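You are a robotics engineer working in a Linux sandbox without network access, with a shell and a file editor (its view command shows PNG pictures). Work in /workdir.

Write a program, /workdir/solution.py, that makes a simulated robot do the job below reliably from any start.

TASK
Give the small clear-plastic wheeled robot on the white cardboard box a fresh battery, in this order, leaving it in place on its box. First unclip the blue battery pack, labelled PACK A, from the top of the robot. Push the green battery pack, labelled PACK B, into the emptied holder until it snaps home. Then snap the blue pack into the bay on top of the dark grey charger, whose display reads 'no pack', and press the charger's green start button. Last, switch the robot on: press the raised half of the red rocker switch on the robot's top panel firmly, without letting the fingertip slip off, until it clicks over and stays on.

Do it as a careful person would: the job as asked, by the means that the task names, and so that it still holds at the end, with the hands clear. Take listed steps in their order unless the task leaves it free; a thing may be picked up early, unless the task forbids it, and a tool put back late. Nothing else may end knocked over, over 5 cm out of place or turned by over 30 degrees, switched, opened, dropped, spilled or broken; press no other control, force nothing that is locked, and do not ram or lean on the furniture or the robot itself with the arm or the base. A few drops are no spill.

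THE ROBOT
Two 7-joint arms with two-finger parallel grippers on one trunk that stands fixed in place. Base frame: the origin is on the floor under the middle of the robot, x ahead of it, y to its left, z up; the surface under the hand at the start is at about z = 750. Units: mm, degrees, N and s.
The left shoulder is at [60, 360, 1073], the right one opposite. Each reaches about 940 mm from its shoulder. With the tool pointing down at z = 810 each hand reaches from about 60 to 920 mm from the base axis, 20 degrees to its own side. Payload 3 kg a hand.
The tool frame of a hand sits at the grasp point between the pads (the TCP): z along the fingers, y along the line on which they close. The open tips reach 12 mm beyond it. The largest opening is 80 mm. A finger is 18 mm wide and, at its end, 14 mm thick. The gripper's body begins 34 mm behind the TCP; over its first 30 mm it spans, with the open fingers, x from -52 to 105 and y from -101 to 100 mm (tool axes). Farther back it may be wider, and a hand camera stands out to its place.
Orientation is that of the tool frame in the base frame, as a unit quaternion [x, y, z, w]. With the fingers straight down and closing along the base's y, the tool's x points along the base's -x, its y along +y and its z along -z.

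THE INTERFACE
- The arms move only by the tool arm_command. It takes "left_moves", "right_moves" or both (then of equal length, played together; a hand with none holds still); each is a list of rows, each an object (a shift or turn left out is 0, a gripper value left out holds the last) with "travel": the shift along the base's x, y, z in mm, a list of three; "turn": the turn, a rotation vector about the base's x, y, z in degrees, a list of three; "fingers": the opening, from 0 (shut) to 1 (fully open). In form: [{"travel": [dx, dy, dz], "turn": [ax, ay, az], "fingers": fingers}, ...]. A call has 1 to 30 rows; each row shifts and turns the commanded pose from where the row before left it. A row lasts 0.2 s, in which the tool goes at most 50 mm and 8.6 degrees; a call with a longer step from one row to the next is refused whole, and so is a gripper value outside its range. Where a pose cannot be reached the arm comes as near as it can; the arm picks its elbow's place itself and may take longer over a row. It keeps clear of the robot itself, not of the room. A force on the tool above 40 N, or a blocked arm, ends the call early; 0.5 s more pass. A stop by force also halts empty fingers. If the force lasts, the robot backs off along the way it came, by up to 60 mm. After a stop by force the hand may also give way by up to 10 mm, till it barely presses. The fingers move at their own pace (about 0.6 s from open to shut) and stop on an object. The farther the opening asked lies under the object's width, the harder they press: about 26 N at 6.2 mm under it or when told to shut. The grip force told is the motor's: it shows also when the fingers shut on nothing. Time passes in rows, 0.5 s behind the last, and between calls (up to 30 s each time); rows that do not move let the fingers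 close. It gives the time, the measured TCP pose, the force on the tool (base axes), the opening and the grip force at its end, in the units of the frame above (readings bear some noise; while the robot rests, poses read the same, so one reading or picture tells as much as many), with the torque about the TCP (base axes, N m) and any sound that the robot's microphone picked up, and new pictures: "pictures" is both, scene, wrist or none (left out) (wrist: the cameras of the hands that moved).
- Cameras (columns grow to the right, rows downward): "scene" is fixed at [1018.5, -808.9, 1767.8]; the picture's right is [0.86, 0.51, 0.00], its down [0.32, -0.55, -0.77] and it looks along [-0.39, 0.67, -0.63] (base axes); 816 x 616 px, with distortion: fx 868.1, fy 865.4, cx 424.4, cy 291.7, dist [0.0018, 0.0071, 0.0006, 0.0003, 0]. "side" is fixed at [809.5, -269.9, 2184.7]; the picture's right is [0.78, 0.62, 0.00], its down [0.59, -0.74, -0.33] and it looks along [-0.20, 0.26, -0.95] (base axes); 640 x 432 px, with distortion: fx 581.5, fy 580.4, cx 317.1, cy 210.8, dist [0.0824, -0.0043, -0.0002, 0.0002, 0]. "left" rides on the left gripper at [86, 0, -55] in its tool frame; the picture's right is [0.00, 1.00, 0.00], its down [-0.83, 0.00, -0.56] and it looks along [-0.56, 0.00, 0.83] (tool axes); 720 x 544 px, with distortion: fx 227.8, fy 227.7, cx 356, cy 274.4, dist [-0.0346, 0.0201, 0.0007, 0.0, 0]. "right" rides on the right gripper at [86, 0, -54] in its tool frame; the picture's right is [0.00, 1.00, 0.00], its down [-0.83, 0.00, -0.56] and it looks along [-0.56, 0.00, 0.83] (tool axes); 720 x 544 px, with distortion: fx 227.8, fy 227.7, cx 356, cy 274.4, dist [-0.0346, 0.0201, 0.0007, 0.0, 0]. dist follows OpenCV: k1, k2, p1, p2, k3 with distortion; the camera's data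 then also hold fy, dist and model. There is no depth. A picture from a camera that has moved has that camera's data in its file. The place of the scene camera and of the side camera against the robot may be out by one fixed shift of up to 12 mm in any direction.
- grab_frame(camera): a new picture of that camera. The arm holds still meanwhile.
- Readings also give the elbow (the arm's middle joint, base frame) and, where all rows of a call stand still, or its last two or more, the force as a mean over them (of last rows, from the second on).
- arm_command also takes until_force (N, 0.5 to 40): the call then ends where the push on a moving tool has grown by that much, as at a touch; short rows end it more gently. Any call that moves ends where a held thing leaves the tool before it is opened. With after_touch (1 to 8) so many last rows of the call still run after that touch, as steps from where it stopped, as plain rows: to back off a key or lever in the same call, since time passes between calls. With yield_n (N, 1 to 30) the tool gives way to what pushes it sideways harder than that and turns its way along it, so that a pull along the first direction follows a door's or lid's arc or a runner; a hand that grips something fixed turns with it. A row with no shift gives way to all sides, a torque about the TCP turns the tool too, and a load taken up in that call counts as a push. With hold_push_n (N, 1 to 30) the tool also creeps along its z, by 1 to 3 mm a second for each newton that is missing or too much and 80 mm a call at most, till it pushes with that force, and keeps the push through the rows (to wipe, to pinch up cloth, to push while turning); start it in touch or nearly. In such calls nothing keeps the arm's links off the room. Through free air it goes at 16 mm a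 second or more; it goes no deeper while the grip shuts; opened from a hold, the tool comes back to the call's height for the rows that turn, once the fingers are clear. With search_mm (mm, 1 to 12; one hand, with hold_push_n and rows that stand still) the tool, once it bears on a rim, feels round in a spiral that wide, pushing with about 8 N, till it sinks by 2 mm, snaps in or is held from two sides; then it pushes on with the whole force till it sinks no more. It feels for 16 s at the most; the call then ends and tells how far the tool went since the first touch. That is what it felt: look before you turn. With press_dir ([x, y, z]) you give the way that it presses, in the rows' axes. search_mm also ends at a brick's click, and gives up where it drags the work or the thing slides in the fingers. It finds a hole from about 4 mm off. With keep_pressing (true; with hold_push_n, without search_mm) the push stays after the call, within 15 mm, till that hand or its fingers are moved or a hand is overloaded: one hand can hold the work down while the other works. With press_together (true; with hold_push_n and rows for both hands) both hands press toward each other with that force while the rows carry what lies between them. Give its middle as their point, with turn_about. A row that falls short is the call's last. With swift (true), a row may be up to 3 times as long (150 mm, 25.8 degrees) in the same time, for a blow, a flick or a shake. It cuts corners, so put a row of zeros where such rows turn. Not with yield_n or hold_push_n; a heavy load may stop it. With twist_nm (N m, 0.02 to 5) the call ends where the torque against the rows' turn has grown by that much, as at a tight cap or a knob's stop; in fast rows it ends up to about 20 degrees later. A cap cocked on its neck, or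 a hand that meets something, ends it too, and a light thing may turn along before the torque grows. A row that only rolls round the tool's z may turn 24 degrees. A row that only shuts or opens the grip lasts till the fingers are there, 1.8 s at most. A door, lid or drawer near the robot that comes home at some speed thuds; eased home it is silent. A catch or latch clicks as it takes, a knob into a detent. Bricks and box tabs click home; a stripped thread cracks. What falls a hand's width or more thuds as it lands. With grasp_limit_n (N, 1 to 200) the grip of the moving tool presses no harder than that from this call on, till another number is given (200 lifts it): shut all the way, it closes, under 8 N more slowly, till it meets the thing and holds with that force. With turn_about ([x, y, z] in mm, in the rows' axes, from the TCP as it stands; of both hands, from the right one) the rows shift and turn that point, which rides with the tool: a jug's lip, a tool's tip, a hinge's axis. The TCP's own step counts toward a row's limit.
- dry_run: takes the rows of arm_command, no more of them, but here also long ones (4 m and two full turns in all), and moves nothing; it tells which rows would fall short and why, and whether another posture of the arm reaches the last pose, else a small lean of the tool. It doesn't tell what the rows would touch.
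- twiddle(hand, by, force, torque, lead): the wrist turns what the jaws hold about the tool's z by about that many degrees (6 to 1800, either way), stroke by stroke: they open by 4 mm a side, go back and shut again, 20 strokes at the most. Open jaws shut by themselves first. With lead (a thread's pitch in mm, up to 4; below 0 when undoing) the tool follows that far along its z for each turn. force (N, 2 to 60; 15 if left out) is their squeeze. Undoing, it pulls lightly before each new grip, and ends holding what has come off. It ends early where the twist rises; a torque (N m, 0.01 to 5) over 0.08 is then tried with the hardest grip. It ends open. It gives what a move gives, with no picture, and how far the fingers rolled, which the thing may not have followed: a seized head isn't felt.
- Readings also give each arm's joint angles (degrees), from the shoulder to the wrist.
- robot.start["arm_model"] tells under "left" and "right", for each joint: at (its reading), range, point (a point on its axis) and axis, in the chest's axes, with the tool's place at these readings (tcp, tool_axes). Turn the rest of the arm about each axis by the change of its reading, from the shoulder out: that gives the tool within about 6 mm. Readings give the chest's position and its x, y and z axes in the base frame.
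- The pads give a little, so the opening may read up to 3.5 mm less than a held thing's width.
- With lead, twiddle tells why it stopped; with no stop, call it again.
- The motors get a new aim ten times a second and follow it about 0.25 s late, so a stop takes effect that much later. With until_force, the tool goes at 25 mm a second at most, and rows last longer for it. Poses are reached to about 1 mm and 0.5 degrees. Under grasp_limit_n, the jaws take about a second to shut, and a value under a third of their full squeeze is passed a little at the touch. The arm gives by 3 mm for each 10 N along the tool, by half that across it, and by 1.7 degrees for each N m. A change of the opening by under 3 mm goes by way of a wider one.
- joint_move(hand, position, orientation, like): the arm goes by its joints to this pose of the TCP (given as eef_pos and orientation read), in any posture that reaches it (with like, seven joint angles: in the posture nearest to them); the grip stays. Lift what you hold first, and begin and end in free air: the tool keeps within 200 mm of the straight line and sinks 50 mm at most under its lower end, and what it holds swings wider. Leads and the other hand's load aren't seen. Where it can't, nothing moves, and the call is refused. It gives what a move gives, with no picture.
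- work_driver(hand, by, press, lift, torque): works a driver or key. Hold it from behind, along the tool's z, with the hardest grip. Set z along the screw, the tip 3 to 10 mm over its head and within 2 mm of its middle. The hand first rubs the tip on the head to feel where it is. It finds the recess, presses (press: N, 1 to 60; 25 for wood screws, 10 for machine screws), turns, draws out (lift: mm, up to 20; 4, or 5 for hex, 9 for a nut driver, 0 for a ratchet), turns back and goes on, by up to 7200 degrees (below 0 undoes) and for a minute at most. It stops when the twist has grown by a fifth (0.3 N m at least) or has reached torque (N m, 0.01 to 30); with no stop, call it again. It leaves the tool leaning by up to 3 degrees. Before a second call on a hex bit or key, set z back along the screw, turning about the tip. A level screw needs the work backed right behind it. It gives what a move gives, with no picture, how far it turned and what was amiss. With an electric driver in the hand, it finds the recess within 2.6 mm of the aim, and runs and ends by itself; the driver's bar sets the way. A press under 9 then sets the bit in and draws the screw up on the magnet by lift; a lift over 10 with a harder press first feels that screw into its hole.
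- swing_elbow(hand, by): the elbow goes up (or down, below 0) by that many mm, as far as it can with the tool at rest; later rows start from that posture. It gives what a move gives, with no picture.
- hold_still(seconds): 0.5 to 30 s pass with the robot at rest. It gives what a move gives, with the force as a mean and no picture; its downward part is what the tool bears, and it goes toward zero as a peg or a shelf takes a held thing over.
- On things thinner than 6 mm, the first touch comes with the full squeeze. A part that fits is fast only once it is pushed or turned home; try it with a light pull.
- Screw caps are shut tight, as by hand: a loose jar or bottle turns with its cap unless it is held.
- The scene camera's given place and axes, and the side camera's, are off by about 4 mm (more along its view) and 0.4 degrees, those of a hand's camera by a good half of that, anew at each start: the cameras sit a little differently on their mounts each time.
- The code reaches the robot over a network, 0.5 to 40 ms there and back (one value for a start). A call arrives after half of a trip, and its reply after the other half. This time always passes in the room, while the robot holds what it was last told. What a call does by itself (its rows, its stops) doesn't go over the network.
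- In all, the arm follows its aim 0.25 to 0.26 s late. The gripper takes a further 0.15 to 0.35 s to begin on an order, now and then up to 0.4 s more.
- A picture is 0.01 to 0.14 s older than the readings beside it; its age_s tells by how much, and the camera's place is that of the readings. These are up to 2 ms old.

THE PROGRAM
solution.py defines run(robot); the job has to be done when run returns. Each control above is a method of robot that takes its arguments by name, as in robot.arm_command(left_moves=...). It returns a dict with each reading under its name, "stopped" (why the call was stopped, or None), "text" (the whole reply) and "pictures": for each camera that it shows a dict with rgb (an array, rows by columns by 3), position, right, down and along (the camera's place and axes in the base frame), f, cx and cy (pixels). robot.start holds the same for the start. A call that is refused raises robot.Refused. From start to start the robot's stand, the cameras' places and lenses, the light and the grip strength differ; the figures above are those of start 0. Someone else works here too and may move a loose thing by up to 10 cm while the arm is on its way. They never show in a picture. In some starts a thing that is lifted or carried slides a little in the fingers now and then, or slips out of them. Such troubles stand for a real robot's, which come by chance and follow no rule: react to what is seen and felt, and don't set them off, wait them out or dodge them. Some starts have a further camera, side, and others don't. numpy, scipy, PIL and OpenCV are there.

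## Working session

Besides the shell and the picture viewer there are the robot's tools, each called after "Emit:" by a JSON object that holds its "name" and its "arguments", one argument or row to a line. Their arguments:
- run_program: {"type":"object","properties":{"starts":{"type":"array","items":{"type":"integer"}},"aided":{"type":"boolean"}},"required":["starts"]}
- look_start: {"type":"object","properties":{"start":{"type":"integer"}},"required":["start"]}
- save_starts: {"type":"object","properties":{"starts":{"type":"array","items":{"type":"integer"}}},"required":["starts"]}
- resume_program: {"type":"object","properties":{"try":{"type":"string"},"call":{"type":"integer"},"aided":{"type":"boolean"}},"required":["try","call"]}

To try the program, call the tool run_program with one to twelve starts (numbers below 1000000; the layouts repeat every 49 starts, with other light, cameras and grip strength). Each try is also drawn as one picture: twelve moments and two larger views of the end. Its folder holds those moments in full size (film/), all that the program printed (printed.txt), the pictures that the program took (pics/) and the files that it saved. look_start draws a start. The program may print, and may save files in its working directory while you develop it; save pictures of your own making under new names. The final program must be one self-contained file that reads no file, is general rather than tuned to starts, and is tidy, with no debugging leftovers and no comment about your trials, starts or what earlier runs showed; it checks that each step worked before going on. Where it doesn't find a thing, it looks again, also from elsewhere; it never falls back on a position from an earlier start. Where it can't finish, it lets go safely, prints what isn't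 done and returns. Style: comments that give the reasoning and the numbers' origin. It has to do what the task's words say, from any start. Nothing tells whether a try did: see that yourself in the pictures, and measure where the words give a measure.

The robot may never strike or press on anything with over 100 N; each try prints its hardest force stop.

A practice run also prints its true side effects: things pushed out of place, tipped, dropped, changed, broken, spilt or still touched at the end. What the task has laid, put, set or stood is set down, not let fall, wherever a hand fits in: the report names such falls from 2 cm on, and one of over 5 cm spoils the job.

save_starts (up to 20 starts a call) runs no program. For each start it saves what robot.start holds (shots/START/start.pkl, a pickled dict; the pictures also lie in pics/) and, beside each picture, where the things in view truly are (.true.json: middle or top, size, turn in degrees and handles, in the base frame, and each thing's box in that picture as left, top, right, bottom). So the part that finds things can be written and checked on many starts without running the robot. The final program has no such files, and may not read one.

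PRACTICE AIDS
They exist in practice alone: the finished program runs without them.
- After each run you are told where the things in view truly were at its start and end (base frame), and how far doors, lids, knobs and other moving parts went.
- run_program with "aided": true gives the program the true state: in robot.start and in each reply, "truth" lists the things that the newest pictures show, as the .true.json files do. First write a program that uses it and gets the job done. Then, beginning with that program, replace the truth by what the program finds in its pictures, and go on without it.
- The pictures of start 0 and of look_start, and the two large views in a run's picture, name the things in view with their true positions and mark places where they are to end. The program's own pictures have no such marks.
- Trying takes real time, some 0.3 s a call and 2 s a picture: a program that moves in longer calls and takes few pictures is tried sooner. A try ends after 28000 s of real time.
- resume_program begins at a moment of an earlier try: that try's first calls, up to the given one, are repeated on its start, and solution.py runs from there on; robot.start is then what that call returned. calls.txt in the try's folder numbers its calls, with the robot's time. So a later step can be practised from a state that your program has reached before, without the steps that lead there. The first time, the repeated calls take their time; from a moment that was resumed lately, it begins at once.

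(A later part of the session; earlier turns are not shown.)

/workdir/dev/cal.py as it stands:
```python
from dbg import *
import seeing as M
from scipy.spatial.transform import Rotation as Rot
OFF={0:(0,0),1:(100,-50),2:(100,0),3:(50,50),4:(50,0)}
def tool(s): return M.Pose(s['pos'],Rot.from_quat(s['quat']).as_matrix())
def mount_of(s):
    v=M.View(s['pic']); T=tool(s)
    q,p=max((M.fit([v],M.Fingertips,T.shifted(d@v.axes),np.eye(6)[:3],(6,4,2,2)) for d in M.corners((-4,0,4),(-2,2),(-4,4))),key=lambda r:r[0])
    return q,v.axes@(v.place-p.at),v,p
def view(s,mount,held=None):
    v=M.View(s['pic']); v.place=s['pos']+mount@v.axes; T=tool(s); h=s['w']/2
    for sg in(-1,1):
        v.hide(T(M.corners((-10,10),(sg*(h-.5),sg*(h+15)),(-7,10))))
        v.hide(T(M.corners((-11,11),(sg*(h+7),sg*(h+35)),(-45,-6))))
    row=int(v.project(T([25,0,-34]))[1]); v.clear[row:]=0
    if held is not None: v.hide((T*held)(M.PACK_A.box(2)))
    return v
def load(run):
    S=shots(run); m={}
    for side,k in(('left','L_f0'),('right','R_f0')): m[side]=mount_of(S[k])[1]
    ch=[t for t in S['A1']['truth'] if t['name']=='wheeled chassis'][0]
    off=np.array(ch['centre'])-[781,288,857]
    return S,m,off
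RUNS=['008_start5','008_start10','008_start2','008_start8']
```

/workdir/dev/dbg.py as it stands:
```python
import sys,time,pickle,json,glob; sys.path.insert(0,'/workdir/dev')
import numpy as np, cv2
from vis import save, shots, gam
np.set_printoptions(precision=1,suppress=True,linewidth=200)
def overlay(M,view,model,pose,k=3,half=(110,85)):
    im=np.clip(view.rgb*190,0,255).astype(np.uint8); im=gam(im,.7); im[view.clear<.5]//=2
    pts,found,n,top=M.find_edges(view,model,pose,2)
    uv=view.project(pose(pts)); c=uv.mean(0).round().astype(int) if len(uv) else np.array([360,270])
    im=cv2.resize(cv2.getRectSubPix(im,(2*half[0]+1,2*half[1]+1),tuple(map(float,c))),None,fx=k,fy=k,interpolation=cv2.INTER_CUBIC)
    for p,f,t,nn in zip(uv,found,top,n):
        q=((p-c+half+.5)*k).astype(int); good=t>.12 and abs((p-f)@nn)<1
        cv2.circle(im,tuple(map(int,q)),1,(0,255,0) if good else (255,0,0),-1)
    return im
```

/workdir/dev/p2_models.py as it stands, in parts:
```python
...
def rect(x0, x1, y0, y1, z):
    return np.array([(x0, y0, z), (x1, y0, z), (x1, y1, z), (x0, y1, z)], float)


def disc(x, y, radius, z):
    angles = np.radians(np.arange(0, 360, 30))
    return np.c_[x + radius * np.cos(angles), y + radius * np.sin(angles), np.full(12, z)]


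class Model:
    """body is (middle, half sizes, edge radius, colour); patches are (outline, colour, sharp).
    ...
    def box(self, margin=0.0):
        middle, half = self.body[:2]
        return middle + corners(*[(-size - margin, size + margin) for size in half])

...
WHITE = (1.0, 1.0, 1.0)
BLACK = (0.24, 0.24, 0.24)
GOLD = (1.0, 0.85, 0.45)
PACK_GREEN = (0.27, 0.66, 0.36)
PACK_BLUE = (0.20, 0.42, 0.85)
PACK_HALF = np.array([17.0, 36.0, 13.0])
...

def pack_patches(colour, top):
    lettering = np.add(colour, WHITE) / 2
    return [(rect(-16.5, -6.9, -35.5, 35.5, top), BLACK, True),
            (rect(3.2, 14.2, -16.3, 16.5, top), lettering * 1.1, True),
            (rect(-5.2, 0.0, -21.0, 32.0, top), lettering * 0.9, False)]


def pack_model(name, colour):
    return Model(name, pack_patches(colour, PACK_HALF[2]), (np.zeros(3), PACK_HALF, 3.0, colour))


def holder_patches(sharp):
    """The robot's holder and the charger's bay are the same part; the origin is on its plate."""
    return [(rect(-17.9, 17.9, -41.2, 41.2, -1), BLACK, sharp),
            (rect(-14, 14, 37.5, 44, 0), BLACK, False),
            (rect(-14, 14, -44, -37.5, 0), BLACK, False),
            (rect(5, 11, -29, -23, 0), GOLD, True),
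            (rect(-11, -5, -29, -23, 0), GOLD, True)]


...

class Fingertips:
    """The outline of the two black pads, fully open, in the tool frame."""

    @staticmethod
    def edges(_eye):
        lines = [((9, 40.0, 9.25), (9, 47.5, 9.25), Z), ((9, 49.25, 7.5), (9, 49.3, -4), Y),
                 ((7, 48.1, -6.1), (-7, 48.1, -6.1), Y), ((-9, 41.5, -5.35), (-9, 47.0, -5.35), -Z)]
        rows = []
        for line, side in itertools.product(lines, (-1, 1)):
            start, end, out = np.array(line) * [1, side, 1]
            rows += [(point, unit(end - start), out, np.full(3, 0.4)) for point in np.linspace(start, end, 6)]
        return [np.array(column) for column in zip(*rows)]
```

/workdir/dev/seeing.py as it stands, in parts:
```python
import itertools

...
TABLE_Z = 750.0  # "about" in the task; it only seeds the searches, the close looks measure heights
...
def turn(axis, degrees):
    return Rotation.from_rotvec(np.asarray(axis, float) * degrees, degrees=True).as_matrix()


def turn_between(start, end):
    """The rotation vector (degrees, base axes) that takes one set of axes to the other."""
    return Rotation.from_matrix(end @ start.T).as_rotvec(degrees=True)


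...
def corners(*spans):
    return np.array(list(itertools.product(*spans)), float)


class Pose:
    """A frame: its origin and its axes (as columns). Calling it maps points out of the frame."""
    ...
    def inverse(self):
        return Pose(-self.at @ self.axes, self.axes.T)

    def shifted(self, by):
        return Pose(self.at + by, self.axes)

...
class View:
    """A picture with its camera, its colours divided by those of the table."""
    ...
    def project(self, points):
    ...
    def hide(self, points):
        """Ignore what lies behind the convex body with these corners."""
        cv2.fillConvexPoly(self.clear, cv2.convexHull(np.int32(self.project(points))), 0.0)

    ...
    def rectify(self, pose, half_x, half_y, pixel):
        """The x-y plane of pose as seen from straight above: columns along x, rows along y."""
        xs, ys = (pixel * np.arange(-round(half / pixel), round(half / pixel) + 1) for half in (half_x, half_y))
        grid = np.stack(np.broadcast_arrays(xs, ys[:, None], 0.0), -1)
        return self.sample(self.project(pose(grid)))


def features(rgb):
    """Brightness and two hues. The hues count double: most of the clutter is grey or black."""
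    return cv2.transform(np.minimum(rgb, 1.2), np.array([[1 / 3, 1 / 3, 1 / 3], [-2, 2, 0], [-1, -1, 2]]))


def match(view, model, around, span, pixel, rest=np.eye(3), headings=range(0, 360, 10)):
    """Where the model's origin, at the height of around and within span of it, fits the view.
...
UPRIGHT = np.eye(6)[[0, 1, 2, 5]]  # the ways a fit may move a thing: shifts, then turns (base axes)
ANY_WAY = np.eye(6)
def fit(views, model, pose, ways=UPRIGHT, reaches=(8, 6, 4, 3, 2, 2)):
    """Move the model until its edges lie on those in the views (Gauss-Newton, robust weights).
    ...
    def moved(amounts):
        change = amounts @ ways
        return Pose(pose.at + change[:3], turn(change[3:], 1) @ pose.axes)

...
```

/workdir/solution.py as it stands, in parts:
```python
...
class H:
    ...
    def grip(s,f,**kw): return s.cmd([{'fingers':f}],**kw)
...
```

```bash
cd /workdir/dev; python - <<'E'
s=open('p2_models.py').read()
a=s.index("def holder_patches");b=s.index("class Fingertips")
s=s[:a]+'''# The frames of the robot and of the charger have their origin on the plate of the holder, in its
# middle. The robot is known by its panel alone, which looks the same whatever is in the holder.
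SEAT = Pose(PACK_HALF[2] * Z)
ROBOT_SCREEN = rect(-46.0, -31.5, -38.0, 12.0, 5.0)
PANEL = [(rect(-86.0, -26.0, -47.9, 47.9, 0.0), (0.13, 0.34, 0.23), True),
         (ROBOT_SCREEN, (0.03, 0.06, 0.03), False),
         (disc(-67.0, -32.0, 9.5, 10.0), BLACK, False),                     # speed dial
         (disc(-38.0, 30.0, 5.9, 7.0), WHITE, True),                        # zero button
         (disc(-70.0, 14.0, 5.9, 7.0), (0.90, 0.72, 0.20), True),           # roller button
         (disc(-70.0, -6.0, 5.9, 7.0), (0.20, 0.40, 0.80), True),           # kick button
         (rect(-75.4, -56.2, 28.5, 39.5, 8.3), (0.75, 0.20, 0.20), True)]   # rocker

CHARGER_SCREEN = rect(-65.0, -43.0, -18.0, 48.0, -2.0)
START_BUTTON = np.array([-53.0, -39.0, 4.0])
CHARGER_BODY = (np.array([-23.6, 0.0, -20.0]), np.array([52.5, 60.0, 17.0]), 3.0, (0.26, 0.32, 0.36))
CHARGER_TOP = [(CHARGER_SCREEN, (0.15, 0.40, 0.20), False),
               (disc(*START_BUTTON[:2], 8.0, START_BUTTON[2]), (0.26, 0.68, 0.38), True),
               (rect(-17.9, 17.9, -41.2, 41.2, -1.0), BLACK, False),        # bay
               (rect(5.0, 11.0, -29.0, -23.0, 0.0), GOLD, True),            # its contacts
               (rect(-11.0, -5.0, -29.0, -23.0, 0.0), GOLD, True)]

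PACK_A = pack_model("pack A", PACK_BLUE)
PACK_B = pack_model("pack B", PACK_GREEN)
ROBOT = Model("the robot", PANEL)
CHARGER = Model("the charger", CHARGER_TOP, CHARGER_BODY)
HEIGHT = {PACK_A: 13.0, PACK_B: 13.0, ROBOT: 167.0, CHARGER: 37.0}  # of each origin above the table


'''+s[b:]
s=s.replace('''def pack_patches(colour, top):
    lettering = np.add(colour, WHITE) / 2
    return [(rect(-16.5, -6.9, -35.5, 35.5, top), BLACK, True),
            (rect(3.2, 14.2, -16.3, 16.5, top), lettering * 1.1, True),
            (rect(-5.2, 0.0, -21.0, 32.0, top), lettering * 0.9, False)]


def pack_model(name, colour):
    return Model(name, pack_patches(colour, PACK_HALF[2]), (np.zeros(3), PACK_HALF, 3.0, colour))
''','''def pack_model(name, colour):
    """Blur eats into a dark thing on a bright ground, so the body is drawn 0.2 mm under its size."""
    lettering, top = np.add(colour, WHITE) / 2, PACK_HALF[2]
    label = [(rect(-16.5, -6.9, -35.5, 35.5, top), BLACK, True),
             (rect(3.2, 14.2, -16.2, 16.4, top), lettering * 1.1, True),
             (rect(-5.2, 0.0, -21.0, 32.0, top), lettering * 0.9, False)]
    return Model(name, label, (np.zeros(3), PACK_HALF - 0.2, 3.0, colour))
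''')
open('p2_models.py','w').write(s)
E
cat p1_geom.py p2_models.py p3_vision.py > seeing.py
cat > t7.py <<'E'
from cal import *
import collections
E=collections.defaultdict(list)
rng=np.random.default_rng(0)
for i,r in enumerate(RUNS):
    S,m,off=load(r)
    for k in S:
        held=None; todo=[]
        if k[0]=='A' or k=='open': todo=[(M.ROBOT,M.Pose(np.array([824,282,917])+off)),(M.PACK_A,M.Pose(np.array([824,282,930])+off))]
        elif k[0]=='E' or k=='in':
            todo=[(M.ROBOT,M.Pose(np.array([824,282,917])+off))]
            T=tool(S[k]); v=view(S[k],m['left']); q,p=M.fit([v],M.PACK_A,M.Pose(T.at+[4,0,-16]),M.ANY_WAY); held=T.inverse()*p
            tr=[t['centre'] for t in S[k]['truth'] if t['name']=='battery pack'][0]
            E['held'+k[0]].append([q,*(p.at-tr),p.tilt,0])
        elif k[0]=='B': todo=[(M.PACK_B,M.Pose(np.array([525,-65,763])+off,M.turn(M.Z,24)))]
        elif k[0]=='C': todo=[(M.CHARGER,M.Pose(np.array([586,-200,787])+off))]
        elif k=='L_over': todo=[(M.ROBOT,M.Pose(np.array([824,282,917])+off))]
        for mod,P in todo:
            v=view(S[k],m[S[k]['cam']],held)
            q,p=M.fit([v],mod,M.Pose(P.at+rng.uniform(-3,3,3),M.turn(M.Z,rng.uniform(-3,3))@P.axes))
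            f=M.match(v,mod,P.at+[20,30,0],130 if k!='L_over' else 400,1.5 if k!='L_over' else 3)
            good=[sc for sc,pp in f if np.linalg.norm(pp.at-P.at)<8 and abs((pp.heading-P.heading+180)%360-180)<12]
            bad=[sc for sc,pp in f if sc not in good]
            E[k+' '+mod.name].append([q,*(p.at-P.at),p.heading-P.heading,(good[0] if good else 0)-bad[0]])
np.set_printoptions(precision=2)
for k,e in E.items(): e=np.array(e); print(k,len(e),'mean',e.mean(0),'sd',e.std(0)[1:5],'minq %.2f'%e[:,0].min(),'minmargin %.2f'%e[:,5].min())
E
python t7.py
```

```text
C0 the charger 4 mean [ 0.96  0.39  0.48  0.08 -0.01  0.32] sd [0.09 0.24 0.14 0.12] minq 0.95 minmargin 0.31
C1 the charger 4 mean [ 0.94  0.32  0.16  0.03 -0.05  0.27] sd [0.16 0.16 0.1  0.12] minq 0.94 minmargin 0.26
C2 the charger 4 mean [ 0.92  0.3   0.21 -0.45 -0.08  0.27] sd [0.2  0.28 0.16 0.1 ] minq 0.82 minmargin 0.26
C3 the charger 4 mean [ 0.78  0.29 -0.18 -0.22 -0.11  0.24] sd [0.23 0.22 0.12 0.08] minq 0.76 minmargin 0.22
C4 the charger 4 mean [ 0.9   0.12 -0.35 -0.26 -0.11  0.21] sd [0.36 0.32 0.06 0.1 ] minq 0.77 minmargin 0.21
C5 the charger 4 mean [ 0.95 -0.41 -0.33 -0.07 -0.08  0.27] sd [0.12 0.22 0.18 0.12] minq 0.94 minmargin 0.26
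L_over the robot 4 mean [ 0.99 -0.92  0.72 -0.64 -0.2   0.4 ] sd [1.1  0.93 0.93 0.08] minq 0.98 minmargin 0.38
B0 pack B 4 mean [ 0.93 -0.12  0.19  0.77 -0.02  0.46] sd [0.23 0.32 0.44 0.05] minq 0.88 minmargin 0.44
B1 pack B 4 mean [ 0.98 -0.07 -0.01  0.14  0.04  0.44] sd [0.12 0.15 0.26 0.1 ] minq 0.97 minmargin 0.43
B2 pack B 4 mean [ 0.98  0.19  0.21  0.65  0.04 -0.6 ] sd [0.32 0.28 0.1  0.11] minq 0.96 minmargin -0.61
B3 pack B 4 mean [ 0.96 -0.07  0.29  0.86 -0.    0.38] sd [0.26 0.29 0.52 0.07] minq 0.93 minmargin 0.36
A0 the robot 4 mean [ 0.99 -0.06  0.33 -0.43 -0.06  0.46] sd [0.31 0.29 0.36 0.09] minq 0.99 minmargin 0.45
A0 pack A 4 mean [ 0.88 -0.05  0.39  0.9   0.04  0.28] sd [0.38 0.27 0.6  0.1 ] minq 0.84 minmargin 0.17
A1 the robot 4 mean [ 0.99  0.08  0.18  0.02 -0.11  0.45] sd [0.17 0.25 0.28 0.12] minq 0.99 minmargin 0.44
A1 pack A 4 mean [ 0.87  0.07  0.3  -0.37  0.04  0.35] sd [0.19 0.26 0.1  0.04] minq 0.86 minmargin 0.29
A2 the robot 4 mean [ 0.98  0.1   0.21 -0.1  -0.03  0.4 ] sd [0.21 0.41 0.2  0.14] minq 0.95 minmargin 0.37
A2 pack A 4 mean [ 0.6  -2.98  0.08  6.72  0.04  0.42] sd [0.43 0.36 0.37 0.05] minq 0.57 minmargin 0.41
A3 the robot 4 mean [ 0.96 -0.11  0.19 -0.15 -0.05  0.44] sd [0.23 0.11 0.34 0.09] minq 0.95 minmargin 0.43
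A3 pack A 4 mean [0.89 0.01 0.35 0.09 0.12 0.43] sd [0.3  0.14 0.3  0.12] minq 0.87 minmargin 0.42
A4 the robot 4 mean [ 0.97  0.13  0.28  0.4  -0.03  0.42] sd [0.17 0.25 0.24 0.14] minq 0.96 minmargin 0.41
A4 pack A 4 mean [0.86 0.02 0.21 0.21 0.   0.23] sd [0.13 0.17 0.26 0.09] minq 0.85 minmargin 0.16
A5 the robot 4 mean [ 0.92  0.04  0.17 -0.07  0.01  0.39] sd [0.13 0.19 0.35 0.11] minq 0.91 minmargin 0.38
A5 pack A 4 mean [ 0.77  1.35 -0.33  4.67  0.05  0.36] sd [0.24 0.14 0.83 0.21] minq 0.73 minmargin 0.33
A6 the robot 2 mean [ 0.78  0.04  0.62 -0.47  0.13  0.3 ] sd [0.03 0.08 0.05 0.11] minq 0.77 minmargin 0.29
A6 pack A 2 mean [ 0.51  5.07  0.35  7.57 -0.05 -0.64] sd [0.02 0.08 0.09 0.04] minq 0.50 minmargin -0.65
A7 the robot 2 mean [ 0.92 -0.51 -0.1  -0.58 -0.15  0.42] sd [0.01 0.02 0.06 0.01] minq 0.92 minmargin 0.42
A7 pack A 2 mean [ 0.72  0.03 -0.2  -0.84  0.08  0.39] sd [0.05 0.03 0.07 0.05] minq 0.72 minmargin 0.39
A8 the robot 2 mean [ 0.99  0.07 -0.45 -0.87  0.05  0.45] sd [0.24 0.02 0.16 0.04] minq 0.99 minmargin 0.45
A8 pack A 2 mean [ 0.61 -9.32 -0.38  8.66  0.11  0.23] sd [0.13 0.13 0.12 0.16] minq 0.61 minmargin 0.21
open the robot 4 mean [ 0.76  3.12  0.07  0.13  0.04 -0.09] sd [0.88 0.11 0.09 0.16] minq 0.74 minmargin -0.41
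open pack A 4 mean [0.55 1.12 0.38 1.14 0.03 0.38] sd [1.41 0.65 1.58 0.2 ] minq 0.50 minmargin 0.37
heldE 20 mean [0.86 0.09 0.17 0.26 0.44 0.  ] sd [0.29 0.31 0.4  0.28] minq 0.76 minmargin 0.00
E0 the robot 4 mean [ 1.    0.11  0.33  0.14 -0.04 -0.41] sd [0.15 0.45 0.16 0.21] minq 1.00 minmargin -0.42
E1 the robot 4 mean [ 0.97  0.15  0.32 -0.09 -0.09  0.1 ] sd [0.27 0.43 0.07 0.1 ] minq 0.91 minmargin 0.09
E2 the robot 4 mean [ 0.88  0.05  0.41 -0.13  0.01  0.42] sd [0.4  0.48 0.2  0.14] minq 0.79 minmargin 0.40
E3 the robot 4 mean [ 0.98 -0.03  0.3  -0.1  -0.03  0.41] sd [0.31 0.51 0.07 0.18] minq 0.96 minmargin 0.40
E4 the robot 4 mean [ 0.94  0.16  0.4  -0.2  -0.07  0.34] sd [0.23 0.44 0.18 0.06] minq 0.83 minmargin 0.31
heldi 4 mean [0.68 2.48 0.85 3.06 4.22 0.  ] sd [0.35 0.82 0.24 0.35] minq 0.58 minmargin 0.00
in the robot 4 mean [ 0.85  1.08  0.14  0.04  0.13 -0.42] sd [0.73 0.4  0.22 0.26] minq 0.82 minmargin -0.46
```

```bash
cd /workdir/dev; cat > p4_arm.py <<'E'
# ---------------------------------------------------------------------------------------- arms

class Trouble(Exception):
    """Something has not gone as it should; the step is begun again from a fresh look."""


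# The fingers lean outward. That is what lets the left arm reach the robot at the far side of the
# table, and it turns the hand's camera (34 degrees off the fingers) almost straight down.
LEAN = 26.0
# A leaning fingertip's lowest edge, from the TCP: 9 mm to the back and 12 mm along the finger.
TIP = turn(Y, -LEAN) @ np.array([-9.0, 0.0, -12.0])


def hand_axes(lean=LEAN):
    """Fingers down, closing along y, the camera on the +x side."""
    return turn(Y, -lean) @ turn(X, 180)


class Arm:
    """One arm with its hand and camera. Both arms share the newest reading, in the dict state."""

    def __init__(self, robot, side, state):
        self.robot, self.side, self.state = robot, side, state
        self.grip = None   # the held pack's pose in the tool frame
        self.mount = None  # the camera's place from the TCP, in the camera's axes
        self.mount_quality = 0.0
        model = robot.start["arm_model"][side]
        self.shoulder = np.add(model["point"][0], state["chest position"])
        self.wrist_middle = np.mean(model["range"][6])
        self.wrist_sense = -np.sign(np.dot(model["axis"][6], model["tool_axes"][2]))

    def read(self, name):
        return np.array(self.state[f"{self.side}_{name}"], float)

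    @property
    def pose(self):
        return Pose(self.read("eef_pos"), Rotation.from_quat(self.read("orientation")).as_matrix())

    def command(self, rows, **options):
        """Plays the rows and returns why they were stopped, or None."""
        for first in range(0, len(rows), 30):
            reply = self.robot.arm_command(**{f"{self.side}_moves": rows[first:first + 30]}, **options)
            self.state.update(reply)
            for line in reply["text"].splitlines():
                if line.startswith("heard"):
                    self.state["sounds"] += re.findall(r"[a-z]+", line)[1:]
            if reply["stopped"]:
                return reply["stopped"]
        return None

    def line(self, target, step=50.0, spin=25.0):
        """Poses on the straight way to target, turning the way that spares the last joint."""
        start = self.pose
        swing = np.diff([np.degrees(np.arctan2(*(pose.at - self.shoulder)[1::-1])) for pose in (start, target)])[0]
        wrist = self.read("joint angles")[6]
        neutral = swing + self.wrist_sense * (self.wrist_middle - wrist)
        yaw = neutral + (target.heading - start.heading - neutral + 180) % 360 - 180
        rest = turn_between(turn(Z, yaw) @ start.axes, target.axes)
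        count = int(max(np.linalg.norm(target.at - start.at) / step, (abs(yaw) + np.linalg.norm(rest)) / spin)) + 1
        return [Pose(start.at + share * (target.at - start.at), turn(rest, share) @ turn(Z, share * yaw) @ start.axes)
                for share in np.linspace(0, 1, count + 1)]

    @staticmethod
    def rows(poses, step=np.inf, spin=np.inf):
        rows = []
        for start, end in zip(poses, poses[1:]):
            shift, rotation = end.at - start.at, turn_between(start.axes, end.axes)
            count = int(max(np.linalg.norm(shift) / step, np.linalg.norm(rotation) / spin)) + 1
            rows += [{"travel": list(shift / count), "turn": list(rotation / count)}] * count
        return rows

    def reaches(self, target):
        rows = self.rows(self.line(target, step=150.0, spin=60.0))
        return "fall short" not in self.robot.dry_run(**{f"{self.side}_moves": rows})["text"]

    def follow(self, poses, step=40.0):
        """Moves through free air. The rows count from the measured pose, which takes out the sag."""
        stopped = self.command(self.rows(poses, step, spin=8.0))
        self.check_hold()
        if stopped:
            raise Trouble(stopped)
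        if np.linalg.norm(self.pose.at - poses[-1].at) > 12:
            raise Trouble(f"the {self.side} hand has fallen short")

    def settle(self, target):
        """Goes to a near pose, correcting until it is met within 0.6 mm and half a degree."""
        for _ in range(4):
            self.follow([self.pose, target], step=15.0)
            pose = self.pose
            if np.linalg.norm(pose.at - target.at) < 0.6 and np.linalg.norm(turn_between(pose.axes, target.axes)) < 0.5:
                return
        if np.linalg.norm(pose.at - target.at) > 2:
            raise Trouble(f"the {self.side} hand has fallen short")

    def feel(self, shift, force, step=2.0):
        """Moves slowly until the push has grown by force; tells whether it has."""
        stopped = self.command(self.rows([self.pose, self.pose.shifted(shift)], step), until_force=force)
        self.check_hold()
        return bool(stopped)

    def rise(self, by, step=15.0):
        self.follow([self.pose, self.pose.shifted(by * Z)], step)

    def open(self):
        self.grip = None
        self.command([{"fingers": 1.0}])

    def shut(self):
        self.command([{"fingers": 0.0}])

    def check_hold(self):
        """The pads give by up to 3.5 mm, so a pack held by its ends reads 68.5 mm or more."""
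        if self.grip and self.read("grip_width") < 2 * PACK_HALF[1] - 6:
            self.grip = None
            raise Trouble("the pack is not between the fingers")

    def calibrate(self, picture):
        """The camera sits some mm off its given place. The open fingertips in its picture tell where."""
        view, tool = View(picture), self.pose
        quality, seen = max((fit([view], Fingertips, tool.shifted(guess @ view.axes), ANY_WAY[:3], (6, 4, 2, 2))
                             for guess in corners((-4, 0, 4), (-2, 2), (-4, 4))), key=lambda pair: pair[0])
        if self.mount is None or quality > self.mount_quality:
            self.mount_quality = quality
            self.mount = view.axes @ (view.place - (seen.at if quality > 0.7 else tool.at))

    def look(self):
        """A picture from the hand at rest, with the hand itself hidden."""
        self.command([{}], pictures="wrist")
        self.check_hold()
        picture, tool, half = self.state["pictures"][self.side], self.pose, self.read("grip_width") / 2
        if self.mount is None or (self.mount_quality < 0.95 and half > 39.5):
            self.calibrate(picture)
        view = View(picture)
        view.place = tool.at + self.mount @ view.axes
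        for side in (-1, 1):
            view.hide(tool(corners((-10, 10), (side * (half - 0.5), side * (half + 15)), (-7, 10))))  # pad
            view.hide(tool(corners((-11, 11), (side * (half + 7), side * (half + 35)), (-45, -6))))   # finger
        view.clear[int(view.project(tool([25, 0, -34]))[1]):] = 0                                     # body
        return view


E
cat > p5_job.py <<'E'
# ------------------------------------------------------------------------------------- the job

# The tool's pose in a pack's frame. A pack is taken by its ends, high enough for the fingertips
# to clear a holder's tabs when it is home.
GRIP = Pose((-4.0, 0.0, 16.0), hand_axes())
HOVER = 60.0  # above the work: the clutter on the table is lower, and the camera sees the whole thing
SURE = 0.72   # true fits meet 0.8 or more of their edges, other things on the table 0.66 at most


class Job:
    def __init__(self, robot):
        self.robot = robot
        self.state = dict(robot.start, sounds=[])
        self.left, self.right = (Arm(robot, side, self.state) for side in ("left", "right"))
        self.places = {}  # where each thing was last seen
        self.overview = None

    # ------------------------------------------------------------------------ getting about

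    def travel(self, arm, target):
        """Up, across and down: over the clutter, and over the robot wherever the hand is near it."""
        line = arm.line(target, step=35.0, spin=8.0)
        low = TABLE_Z + 2 * PACK_HALF[2] + HOVER
        for pose in line:
            floor = low
            if ROBOT in self.places:
                # 110 mm of robot with its wheels, and 120 mm of hand.
                away = np.linalg.norm((pose.at - self.places[ROBOT]((-43, 0, 0)))[:2])
                floor = np.interp(away, (230, 290), (self.places[ROBOT].at[2] + 85, low))
            pose.at[2] = max(pose.at[2], floor)
        arm.follow([arm.pose, *line, target])

    def park(self, arm):
        """High in front of its own shoulder, out of the other arm's way."""
        target = Pose((450, 1.15 * arm.shoulder[1], TABLE_Z + 370), hand_axes())
        if np.linalg.norm(arm.pose.at - target.at) > 20:
            self.travel(arm, target)

    def call_up(self, arm):
        self.park(self.right if arm is self.left else self.left)
        return arm

    # ------------------------------------------------------------------------ finding things

    def measure(self, view, model, around, span, pixel, guess=None):
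        """The model's best (quality, pose) within span of around."""
        poses = [pose for _, pose in match(view, model, around, span, pixel)[:3]]
        if model in (PACK_A, PACK_B):
            poses += [pose * Pose(axes=turn(Z, 180)) for pose in poses]
        poses += [guess] if guess else []
        # From afar a thing's size says little about its height.
        ways = UPRIGHT if pixel < 2 else UPRIGHT[[0, 1, 3]]
        return max((fit([view], model, pose, ways) for pose in poses), key=lambda pair: pair[0], default=(0, None))

    def survey(self, *models):
        """Looks over the table from one place after another until all these things are found."""
        missing = list(models)
        for arm, x, y in [(self.left, 560, 150), (self.right, 560, -200), (self.left, 680, 330),
                          (self.left, 420, 0), (self.right, 680, -50)]:
            self.travel(self.call_up(arm), Pose((x, y, TABLE_Z + 330), hand_axes()))
            view = self.overview = arm.look()
            for model in list(missing):
                quality, pose = self.measure(view, model, np.array([x + 60, y - 50, TABLE_Z + HEIGHT[model]]), 520, 3.0)
                note("survey", model.name, quality, pose)
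                if quality > SURE:
                    self.places[model] = pose
                    missing.remove(model)
            if not missing:
                return
        raise Trouble(f"{missing[0].name} is not to be seen")

    def look(self, arm, pack=None):
        """A view from the hand. A held pack is measured in the fingers, then hidden."""
        view = arm.look()
        if arm.grip:
            quality, pose = fit([view], pack, arm.pose * arm.grip, ANY_WAY, (14, 10, 8, 6, 4, 3, 2, 2))
            note("held", quality, arm.pose.inverse() * pose * GRIP)
            if quality < 0.6:
                raise Trouble(f"{pack.name} has shifted in the fingers")
            arm.grip = arm.pose.inverse() * pose
            view.hide(pose(pack.box(2.0)))
        return view

    def approach(self, arm, model, stance, pack=None):
        """Brings the tool to stance, a pose in the thing's frame, and follows the thing if it was moved."""
        for _ in range(4):
            guess = self.places[model]
            self.travel(self.call_up(arm), guess * stance)
            view = self.look(arm, pack)
            quality, pose = self.measure(view, model, guess.at, 140, 1.5, guess)
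            note("approach", model.name, quality, pose)
            if quality < SURE:
                self.survey(model)
                continue
            self.places[model] = pose
            if np.linalg.norm(pose.at - guess.at) < 15 and np.linalg.norm(turn_between(pose.axes, guess.axes)) < 10:
                return view
        raise Trouble(f"{model.name} does not show clearly")

    def free_spot(self):
        """A pose for a pack on the bare table, between robot and charger, that both hands reach."""
        middle = (self.places[ROBOT].at + self.places[CHARGER].at) / 2
        plane, pixel = Pose((560, middle[1], TABLE_Z)), 4.0
        rgb, seen = self.overview.rectify(plane, 320, 320, pixel)
        hues = np.linalg.norm(features(rgb)[..., 1:], axis=-1)
        bare = seen & (hues < 0.35) & (rgb.mean(-1) > 0.72)
        room = pixel * cv2.distanceTransform(np.pad(bare, 1).astype(np.uint8), cv2.DIST_L2, 5)[1:-1, 1:-1]
        rows, columns = np.indices(room.shape)
        spots = plane(pixel * np.stack([columns - columns.mean(), rows - rows.mean(), 0 * rows], -1))
        for model, keep in (ROBOT, 230), (CHARGER, 170), (PACK_B, 130):
            room[np.linalg.norm((spots - self.places[model].at)[..., :2], axis=-1) < keep] = 0
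        worth = np.where(room > 50, np.minimum(room, 100) - 0.15 * np.linalg.norm((spots - middle)[..., :2], axis=-1), -np.inf)
        for _ in range(30):
            best = np.unravel_index(np.argmax(worth), worth.shape)
            if np.isinf(worth[best]):
                break
            spot = Pose(spots[best] + PACK_HALF[2] * Z)
            if all(arm.reaches((spot * GRIP).shifted(-20 * Z + 30 * X)) for arm in (self.left, self.right)):
                note("spot", room[best], spot)
                return spot
            worth[np.linalg.norm(spots - spots[best], axis=-1) < 40] = -np.inf
        raise Trouble("there is no free place on the table")

    # ------------------------------------------------------------------------ handling packs

    def take(self, arm, pack, pose):
        """From above the pack at pose: down, shut and up."""
        target = pose * GRIP
        arm.settle(target.shifted(16 * Z))
        if arm.feel(target.at - arm.pose.at, force=5.0, step=4.0) and arm.pose.at[2] > target.at[2] + 3:
            raise Trouble(f"the hand has met something at {pack.name}")
        arm.shut()
        arm.grip = arm.pose.inverse() * pose
        arm.check_hold()
        arm.rise(24, step=3.0)
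        arm.rise(HOVER - 24)
        self.look(arm, pack)

    def set_down(self, arm, pack, spot):
        self.travel(arm, (spot * arm.grip.inverse()).shifted(HOVER * Z))
        self.look(arm, pack)
        arm.follow([arm.pose, (spot * arm.grip.inverse()).shifted(14 * Z)], step=20.0)
        if not arm.feel(-28 * Z, force=3.0, step=3.0):
            raise Trouble("the table is not where it should be")
        self.places[pack] = arm.pose * arm.grip
        note("set down", 0, self.places[pack])
        arm.open()
        arm.rise(HOVER)

    def insert(self, arm, pack, station):
        """Pushes the held pack into the station's holder."""
        self.approach(arm, station, Pose((-50, -90 if station is ROBOT else 60, 70)) * GRIP, pack)
        for _ in range(4):
            seat = self.places[station] * SEAT
            arm.settle((seat * arm.grip.inverse()).shifted(30 * Z))
            view = self.look(arm, pack)
            quality, pose = fit([view], station, self.places[station])
            note("hover", quality, pose)
            target = seat * arm.grip.inverse()
            arm.settle(target.shifted(16 * Z))
            self.state["sounds"] = []
            arm.feel(-19 * Z, force=8.0)
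            note("in1", self.state["sounds"], seat.inverse() * arm.pose * arm.grip, arm.read("ft_force"), arm.read("moment"))
            if arm.pose.at[2] - target.at[2] > 8:
                arm.rise(15)
                continue
            if "snap" not in self.state["sounds"]:
                arm.feel(-14 * Z, force=20.0)
                note("in2", self.state["sounds"], seat.inverse() * arm.pose * arm.grip, arm.read("ft_force"), arm.read("moment"))
            arm.open()
            arm.rise(HOVER)
            if "snap" not in self.state["sounds"]:
                raise Trouble(f"{pack.name} has not snapped home")
            return
        raise Trouble(f"{pack.name} does not go in")

    def press(self, arm, station, point, force):
        """Presses straight down on a point of the station with the shut fingertips."""
        touch = Pose(point - TIP, hand_axes())
        self.approach(arm, station, touch.shifted(HOVER * Z))
        target = self.places[station] * touch
        arm.shut()
        arm.settle(target.shifted(10 * Z))
        self.state["sounds"] = []
        arm.feel(-22 * Z, force, step=1.5)
        note("press", self.state["sounds"], target.inverse() * arm.pose, arm.read("ft_force"))
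        arm.rise(HOVER)
        arm.open()
        if "click" not in self.state["sounds"]:
            raise Trouble("no click")

    # ------------------------------------------------------------------------ the steps

    def unclip(self):
        self.survey(ROBOT, CHARGER, PACK_B)
        spot = self.free_spot()
        self.approach(self.left, ROBOT, (SEAT * GRIP).shifted(HOVER * Z))
        self.take(self.left, PACK_A, self.places[ROBOT] * SEAT)
        self.set_down(self.left, PACK_A, spot)

    def fit_fresh_pack(self):
        self.approach(self.left, PACK_B, GRIP.shifted(HOVER * Z))
        self.take(self.left, PACK_B, self.places[PACK_B])
        self.insert(self.left, PACK_B, ROBOT)

    def fit_old_pack(self):
        self.approach(self.right, PACK_A, GRIP.shifted(HOVER * Z))
        self.take(self.right, PACK_A, self.places[PACK_A])
        self.insert(self.right, PACK_A, CHARGER)

    def start_charger(self):
        self.press(self.right, CHARGER, START_BUTTON, 6.0)
        self.look(self.right)

    def switch_on(self):
        self.press(self.left, ROBOT, np.array([-72.5, 37.0, 10.5]), 10.0)
        self.look(self.left)


def run(robot):
    job = Job(robot)
    try:
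        for step in job.unclip, job.fit_fresh_pack, job.fit_old_pack, job.start_charger, job.switch_on:
            step()
        job.park(job.left)
    except Trouble as trouble:
        print("TROUBLE", step.__name__, trouble)
        for arm in job.left, job.right:
            arm.command([{}], pictures="both")
E
cat > p9_debug.py <<'E'


def note(*items):
    out = []
    for item in items:
        if isinstance(item, Pose):
            out.append("%s r%s" % (np.round(item.at, 1).tolist(), np.round(turn_between(np.eye(3), item.axes), 1).tolist()))
        elif isinstance(item, (float, np.floating)):
            out.append("%.2f" % item)
        else:
            out.append(str(item))
    LOG.append(" ".join(out))


LOG = []
_run = run


def run(robot):
    class Spy:
        start, Refused = robot.start, robot.Refused
        count = 0

        def __getattr__(self, name):
            def call(**kw):
                reply = getattr(robot, name)(**kw)
                Spy.count += 1
                extra = [l for l in reply["text"].splitlines() if l.startswith("heard")]
                if reply.get("stopped") and "as much as was asked" not in reply["stopped"]:
                    extra.append(reply["stopped"])
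                if reply.get("pictures"):
                    extra.append("pic")
                    for cam, pic in reply["pictures"].items():
                        if cam + "_eef_pos" in reply:
                            META.append(dict(call=Spy.count, cam=cam, pos=reply[cam + "_eef_pos"], quat=reply[cam + "_orientation"], w=reply[cam + "_grip_width"], truth=reply.get("truth"), pic={k: v for k, v in pic.items() if k != "rgb"}))
                if extra:
                    LOG.append("  #%d t%s %s" % (Spy.count, reply.get("time"), extra))
                return reply
            return call

    META = []
    import builtins, pickle, traceback
    global print
    print = lambda *a: (LOG.append(" ".join(map(str, a))), builtins.print(*a))
    try:
        _run(Spy())
    except Exception:
        print(traceback.format_exc()[-900:])
    open("log.txt", "w").write("\n".join(LOG) + "\n")
    pickle.dump(META, open("meta.pkl", "wb"))
E
sed -i 's/^import itertools$/import itertools\nimport re/' p1_geom.py
cat > mk.sh <<'E'
cd /workdir/dev; cat p1_geom.py p2_models.py p3_vision.py > seeing.py; cat p1_geom.py p2_models.py p3_vision.py p4_arm.py p5_job.py p9_debug.py > ../solution.py; cp ../solution.py sol.py; python -c "import sol"
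E
sh mk.sh
```

```text
(no output)
```

Emit:
{"name": "run_program", "arguments": {
  "starts": [100,101]
}}

```text
start 100: the program ran to its end; ended at 95 s after 54 calls; force stops 0; side effects: none; picture: runs/009_start100/film.png
truly, at the start (base frame, mm): wheeled chassis middle [881.0, 288.0, 857.0], turned -90.0 degrees; pack charger middle [663.0, -200.0, 774.0], turned -90.0 degrees; charger start button middle [633.0, -239.0, 785.0], slid to -0.0 (shut 0.0, open 2.0); chassis power switch middle [858.0, 316.0, 924.0], turned to -12.0 degrees (shut -12.0, open 12.0)
truly, at the end (base frame, mm): wheeled chassis middle [881.0, 288.0, 857.0], turned -90.0 degrees; pack charger middle [663.0, -200.0, 774.0], turned -90.0 degrees; charger start button middle [633.0, -239.0, 785.0], slid to -0.0 (shut 0.0, open 2.0); chassis power switch middle [858.0, 317.0, 924.0], turned to -12.0 degrees (shut -12.0, open 12.0); spare battery pack middle [924.0, 283.0, 930.0], turned -89.0 degrees; zero button middle [886.0, 313.0, 922.0], slid to -0.0 (shut 0.0, open 2.0); speed dial middle [857.0, 251.0, 928.0], turned to 0.0 degrees (shut 0.0, open 270.0); kick button middle [854.0, 277.0, 922.0], slid to -0.0 (shut 0.0, open 2.0); roller button middle [854.0, 297.0, 922.0], slid to -0.0 (shut 0.0, open 2.0); third spoked wheel middle [960.0, 334.0, 806.0], turned to -0.0 degrees (shut 0.0, open 360.0); wooden gear middle [808.0, 332.0, 837.0], turned to 0.0 degrees (shut 0.0, open 360.0); dribbler roller middle [810.0, 280.0, 828.0], turned to -0.0 degrees (shut 0.0, open 360.0); fourth spoked wheel middle [960.0, 227.0, 806.0], turned to -0.0 degrees (shut 0.0, open 360.0); kicker plate middle [824.0, 281.0, 802.0], slid to -0.0 (shut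 0.0, open 12.0); mailer box lid middle [860.0, 281.0, 782.0], turned to -0.0 degrees (shut 0.0, open 170.0); second spoked wheel middle [838.0, 195.0, 806.0], turned to -0.0 degrees (shut 0.0, open 360.0)
truly, parts that move: charger start button slides from 0 (shut) to 2 (open) mm: -0 at the start, -0 to -0 on the way, -0 at the end; chassis power switch turns from -12 (shut) to 12 (open) degrees: -12 at the start, -12 to -12 on the way, -12 at the end; soldering switch turns from -12 (shut) to 12 (open) degrees: -12 at the start, -12 to -12 on the way, -12 at the end; speed dial turns from 0 (shut) to 270 (open) degrees: 0 at the start, 0 to 0 on the way, 0 at the end; kick button slides from 0 (shut) to 2 (open) mm: -0 at the start, -0 to -0 on the way, -0 at the end; roller button slides from 0 (shut) to 2 (open) mm: -0 at the start, -0 to -0 on the way, -0 at the end; dribbler roller turns from 0 (shut) to 360 (open) degrees: -0 at the start, -0 to -0 on the way, -0 at the end; wooden gear turns from 0 (shut) to 360 (open) degrees: 0 at the start, 0 to 0 on the way, 0 at the end
TROUBLE fit_fresh_pack the left hand has fallen short

start 101: the program ran to its end; ended at 148 s after 89 calls; force stops 0; side effects: none; picture: runs/009_start101/film.png
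truly, at the start (base frame, mm): wheeled chassis middle [831.0, 338.0, 857.0], turned -90.0 degrees; pack charger middle [613.0, -150.0, 774.0], turned -90.0 degrees; charger start button middle [583.0, -189.0, 785.0], slid to -0.0 (shut 0.0, open 2.0); chassis power switch middle [808.0, 366.0, 924.0], turned to -12.0 degrees (shut -12.0, open 12.0); spare battery pack middle [575.0, -15.0, 763.0], turned -66.0 degrees; orange ball middle [575.0, 330.0, 785.0], turned -90.0 degrees
truly, at the end (base frame, mm): wheeled chassis middle [832.0, 338.0, 857.0], turned -90.0 degrees; pack charger middle [613.0, -150.0, 774.0], turned -90.0 degrees; charger start button middle [583.0, -189.0, 785.0], slid to -0.0 (shut 0.0, open 2.0); chassis power switch middle [809.0, 367.0, 924.0], turned to 12.0 degrees (shut -12.0, open 12.0); orange ball middle [575.0, 330.0, 785.0], turned -90.0 degrees; soldering iron middle [652.0, -480.0, 791.0], turned 0.0 degrees; blue spare wheel middle [560.0, 465.0, 758.0], turned -90.0 degrees; board on its block middle [560.0, -340.0, 757.0], turned -90.0 degrees; parts dish middle [575.0, 330.0, 767.0], turned -90.0 degrees; soldering switch middle [580.0, -648.0, 829.0], turned to -12.0 degrees (shut -12.0, open 12.0); white spare wheel middle [585.0, 540.0, 758.0], turned -90.0 degrees; roller button middle [805.0, 347.0, 922.0], slid to -0.0 (shut 0.0, open 2.0); pack charger plug middle [740.0, -310.0, 835.0], turned -90.0 degrees; wheel brush middle [570.0, 225.0, 767.0], turned -10.0 degrees; motor lead middle [541.0, -243.0, 751.0], turned -65.0 degrees; kick button middle [805.0, 327.0, 922.0], slid to -0.0 (shut 0.0, open 2.0)
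truly, parts that move: charger start button slides from 0 (shut) to 2 (open) mm: -0 at the start, -0 to 1.8 on the way, -0 at the end; chassis power switch turns from -12 (shut) to 12 (open) degrees: -12 at the start, -12 to 12 on the way, 12 at the end; soldering switch turns from -12 (shut) to 12 (open) degrees: -12 at the start, -12 to -12 on the way, -12 at the end; heat dial turns from 0 (shut) to 270 (open) degrees: 135 at the start, 135 to 135 on the way, 135 at the end; speed dial turns from 0 (shut) to 270 (open) degrees: 0 at the start, 0 to 0 on the way, 0 at the end; kick button slides from 0 (shut) to 2 (open) mm: -0 at the start, -0 to -0 on the way, -0 at the end; roller button slides from 0 (shut) to 2 (open) mm: -0 at the start, -0 to -0 on the way, -0 at the end; dribbler roller turns from 0 (shut) to 360 (open) degrees: -0 at the start, -0 to -0 on the way, -0 at the end
```

```bash
cd /workdir/runs; cat 009_start100/log.txt; echo; cat 009_start101/log.txt
```

```text
  #3 t13.1 ['pic']
survey the robot 0.41 [330.8, -243.2, 917.0] r[-0.0, -0.0, -179.8]
survey the charger 0.95 [687.7, -198.9, 787.0] r[0.0, 0.0, 0.1]
survey pack B 1.00 [626.4, -63.7, 763.0] r[0.0, 0.0, 24.0]
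  #6 t23.8 ['pic']
survey the robot 0.40 [330.8, 146.1, 917.0] r[-0.0, -0.0, -179.9]
  #9 t31.2 ['pic']
survey the robot 0.99 [924.4, 283.1, 917.0] r[0.0, 0.0, 0.1]
spot 72.00 [812.0, -13.9, 763.0] r[0.0, 0.0, 0.0]
  #13 t36.0 ['pic']
approach the robot 0.73 [924.2, 282.4, 917.2] r[0.0, 0.0, 0.2]
  #20 t45.4 ['heard: pop']
  #22 t47.3 ['pic']
held 0.77 [0.0, -0.1, -0.0] r[-0.3, -0.3, -0.2]
  #24 t52.0 ['pic']
held 0.93 [-0.0, -0.1, -0.1] r[-0.1, 0.1, -0.1]
set down 0 [809.9, -13.8, 763.4] r[0.0, 0.1, 0.1]
  #30 t60.8 ['pic']
approach pack B 0.98 [625.4, -64.7, 763.8] r[0.0, 0.0, 24.3]
  #39 t72.3 ['pic']
held 0.97 [-0.1, 0.1, 0.1] r[0.5, -0.2, 0.7]
  #41 t76.9 ['pic']
held 0.86 [-0.0, 0.1, 0.2] r[0.2, -0.5, 0.6]
approach the robot 0.93 [923.8, 283.3, 917.8] r[0.0, 0.0, 0.3]
  #46 t83.3 ['pic']
held 0.65 [-0.1, 0.1, 0.3] r[0.7, 0.4, 1.3]
hover 0.88 [923.6, 284.2, 916.9] r[0.0, 0.0, 0.6]
in1 [] [0.8, 0.3, 3.6] r[-0.3, -0.2, -0.3] [-0.5  0.1  0.3] [0. 0. 0.]
  #50 t89.8 ['heard: snap']
in2 ['snap'] [1.6, -0.1, -0.9] r[0.0, -0.5, 0.2] [-0.8  1.3 13. ] [0.24 0.   0.02]
TROUBLE fit_fresh_pack the left hand has fallen short
  #53 t93.8 ['pic']
  #54 t94.6 ['pic']

  #3 t13.2 ['pic']
survey the robot 0.88 [873.0, 332.7, 917.0] r[0.0, 0.0, 0.2]
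survey the charger 0.99 [637.5, -150.1, 787.0] r[0.0, 0.0, 0.2]
survey pack B 1.00 [576.4, -14.6, 763.0] r[0.0, 0.0, 24.0]
spot 94.34 [788.0, 35.3, 763.0] r[0.0, 0.0, 0.0]
  #7 t21.3 ['pic']
approach the robot 0.74 [874.3, 332.1, 916.9] r[0.0, 0.0, 0.0]
  #12 t29.5 ['heard: pop']
  #14 t31.4 ['pic']
held 0.77 [0.5, -0.2, -0.8] r[-0.0, -0.8, -0.4]
  #16 t36.1 ['pic']
held 0.96 [0.5, -0.1, -1.0] r[-0.1, -0.3, -0.1]
set down 0 [788.3, 34.4, 763.5] r[0.0, -0.2, -0.1]
  #22 t45.0 ['pic']
approach pack B 0.98 [575.4, -14.9, 763.7] r[0.0, 0.0, 24.1]
  #31 t56.0 ['pic']
held 0.97 [-0.7, 0.0, 0.6] r[0.2, -0.0, 0.0]
  #33 t60.5 ['pic']
held 0.84 [-0.5, -0.0, 0.5] r[0.3, -0.3, 0.2]
approach the robot 0.95 [874.6, 331.9, 917.7] r[0.0, 0.0, 0.0]
  #36 t65.0 ['pic']
held 0.72 [-1.1, -0.0, 0.9] r[0.2, 1.0, 0.1]
hover 0.83 [874.2, 332.4, 916.9] r[0.0, 0.0, 0.1]
in1 [] [-0.2, 1.2, 3.6] r[-0.4, -0.4, -0.4] [-0.9 -0.5 -0.3] [-0.02  0.01  0.06]
  #42 t73.0 ['heard: snap']
in2 ['snap'] [0.5, 0.9, -1.4] r[0.0, -0.6, -0.3] [-0.7  0.  11.8] [ 0.18 -0.11 -0.01]
  #47 t85.3 ['pic']
approach pack A 0.98 [788.4, 34.6, 763.5] r[0.0, -0.2, -0.2]
  #53 t94.4 ['pic']
held 0.91 [-0.8, -0.2, 0.7] r[-0.1, -0.1, -0.0]
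  #55 t97.6 ['pic']
held 0.86 [-0.7, -0.1, 0.6] r[-0.0, -0.3, 0.0]
approach the charger 0.93 [636.3, -149.7, 787.3] r[0.0, 0.0, 0.0]
  #60 t103.1 ['pic']
held 0.65 [-1.9, -0.3, 1.6] r[-1.0, 0.1, -1.5]
hover 0.96 [636.1, -149.6, 787.0] r[0.0, 0.0, 0.1]
  #63 t107.3 ['heard: snap']
in1 ['snap'] [1.1, -0.9, -0.8] r[-0.4, -0.1, -0.1] [-3.7 -0.3  3.3] [-0.38 -0.07 -0.16]
  #67 t112.0 ['pic']
approach the charger 0.85 [636.4, -149.8, 787.3] r[0.0, 0.0, 0.1]
  #73 t120.5 ['heard: click, click']
press ['click', 'click'] [-0.9, -0.4, 1.4] r[0.3, 0.0, -0.3] [1.1 0.1 1.3]
  #76 t124.3 ['pic']
  #79 t131.5 ['pic']
approach the robot 0.96 [874.9, 333.1, 917.0] r[0.0, 0.0, 0.3]
  #85 t141.2 ['heard: click']
press ['click'] [-1.1, -0.4, 2.0] r[-0.1, -0.5, 0.2] [-1.1  0.4  0.7]
  #88 t144.9 ['pic']
```

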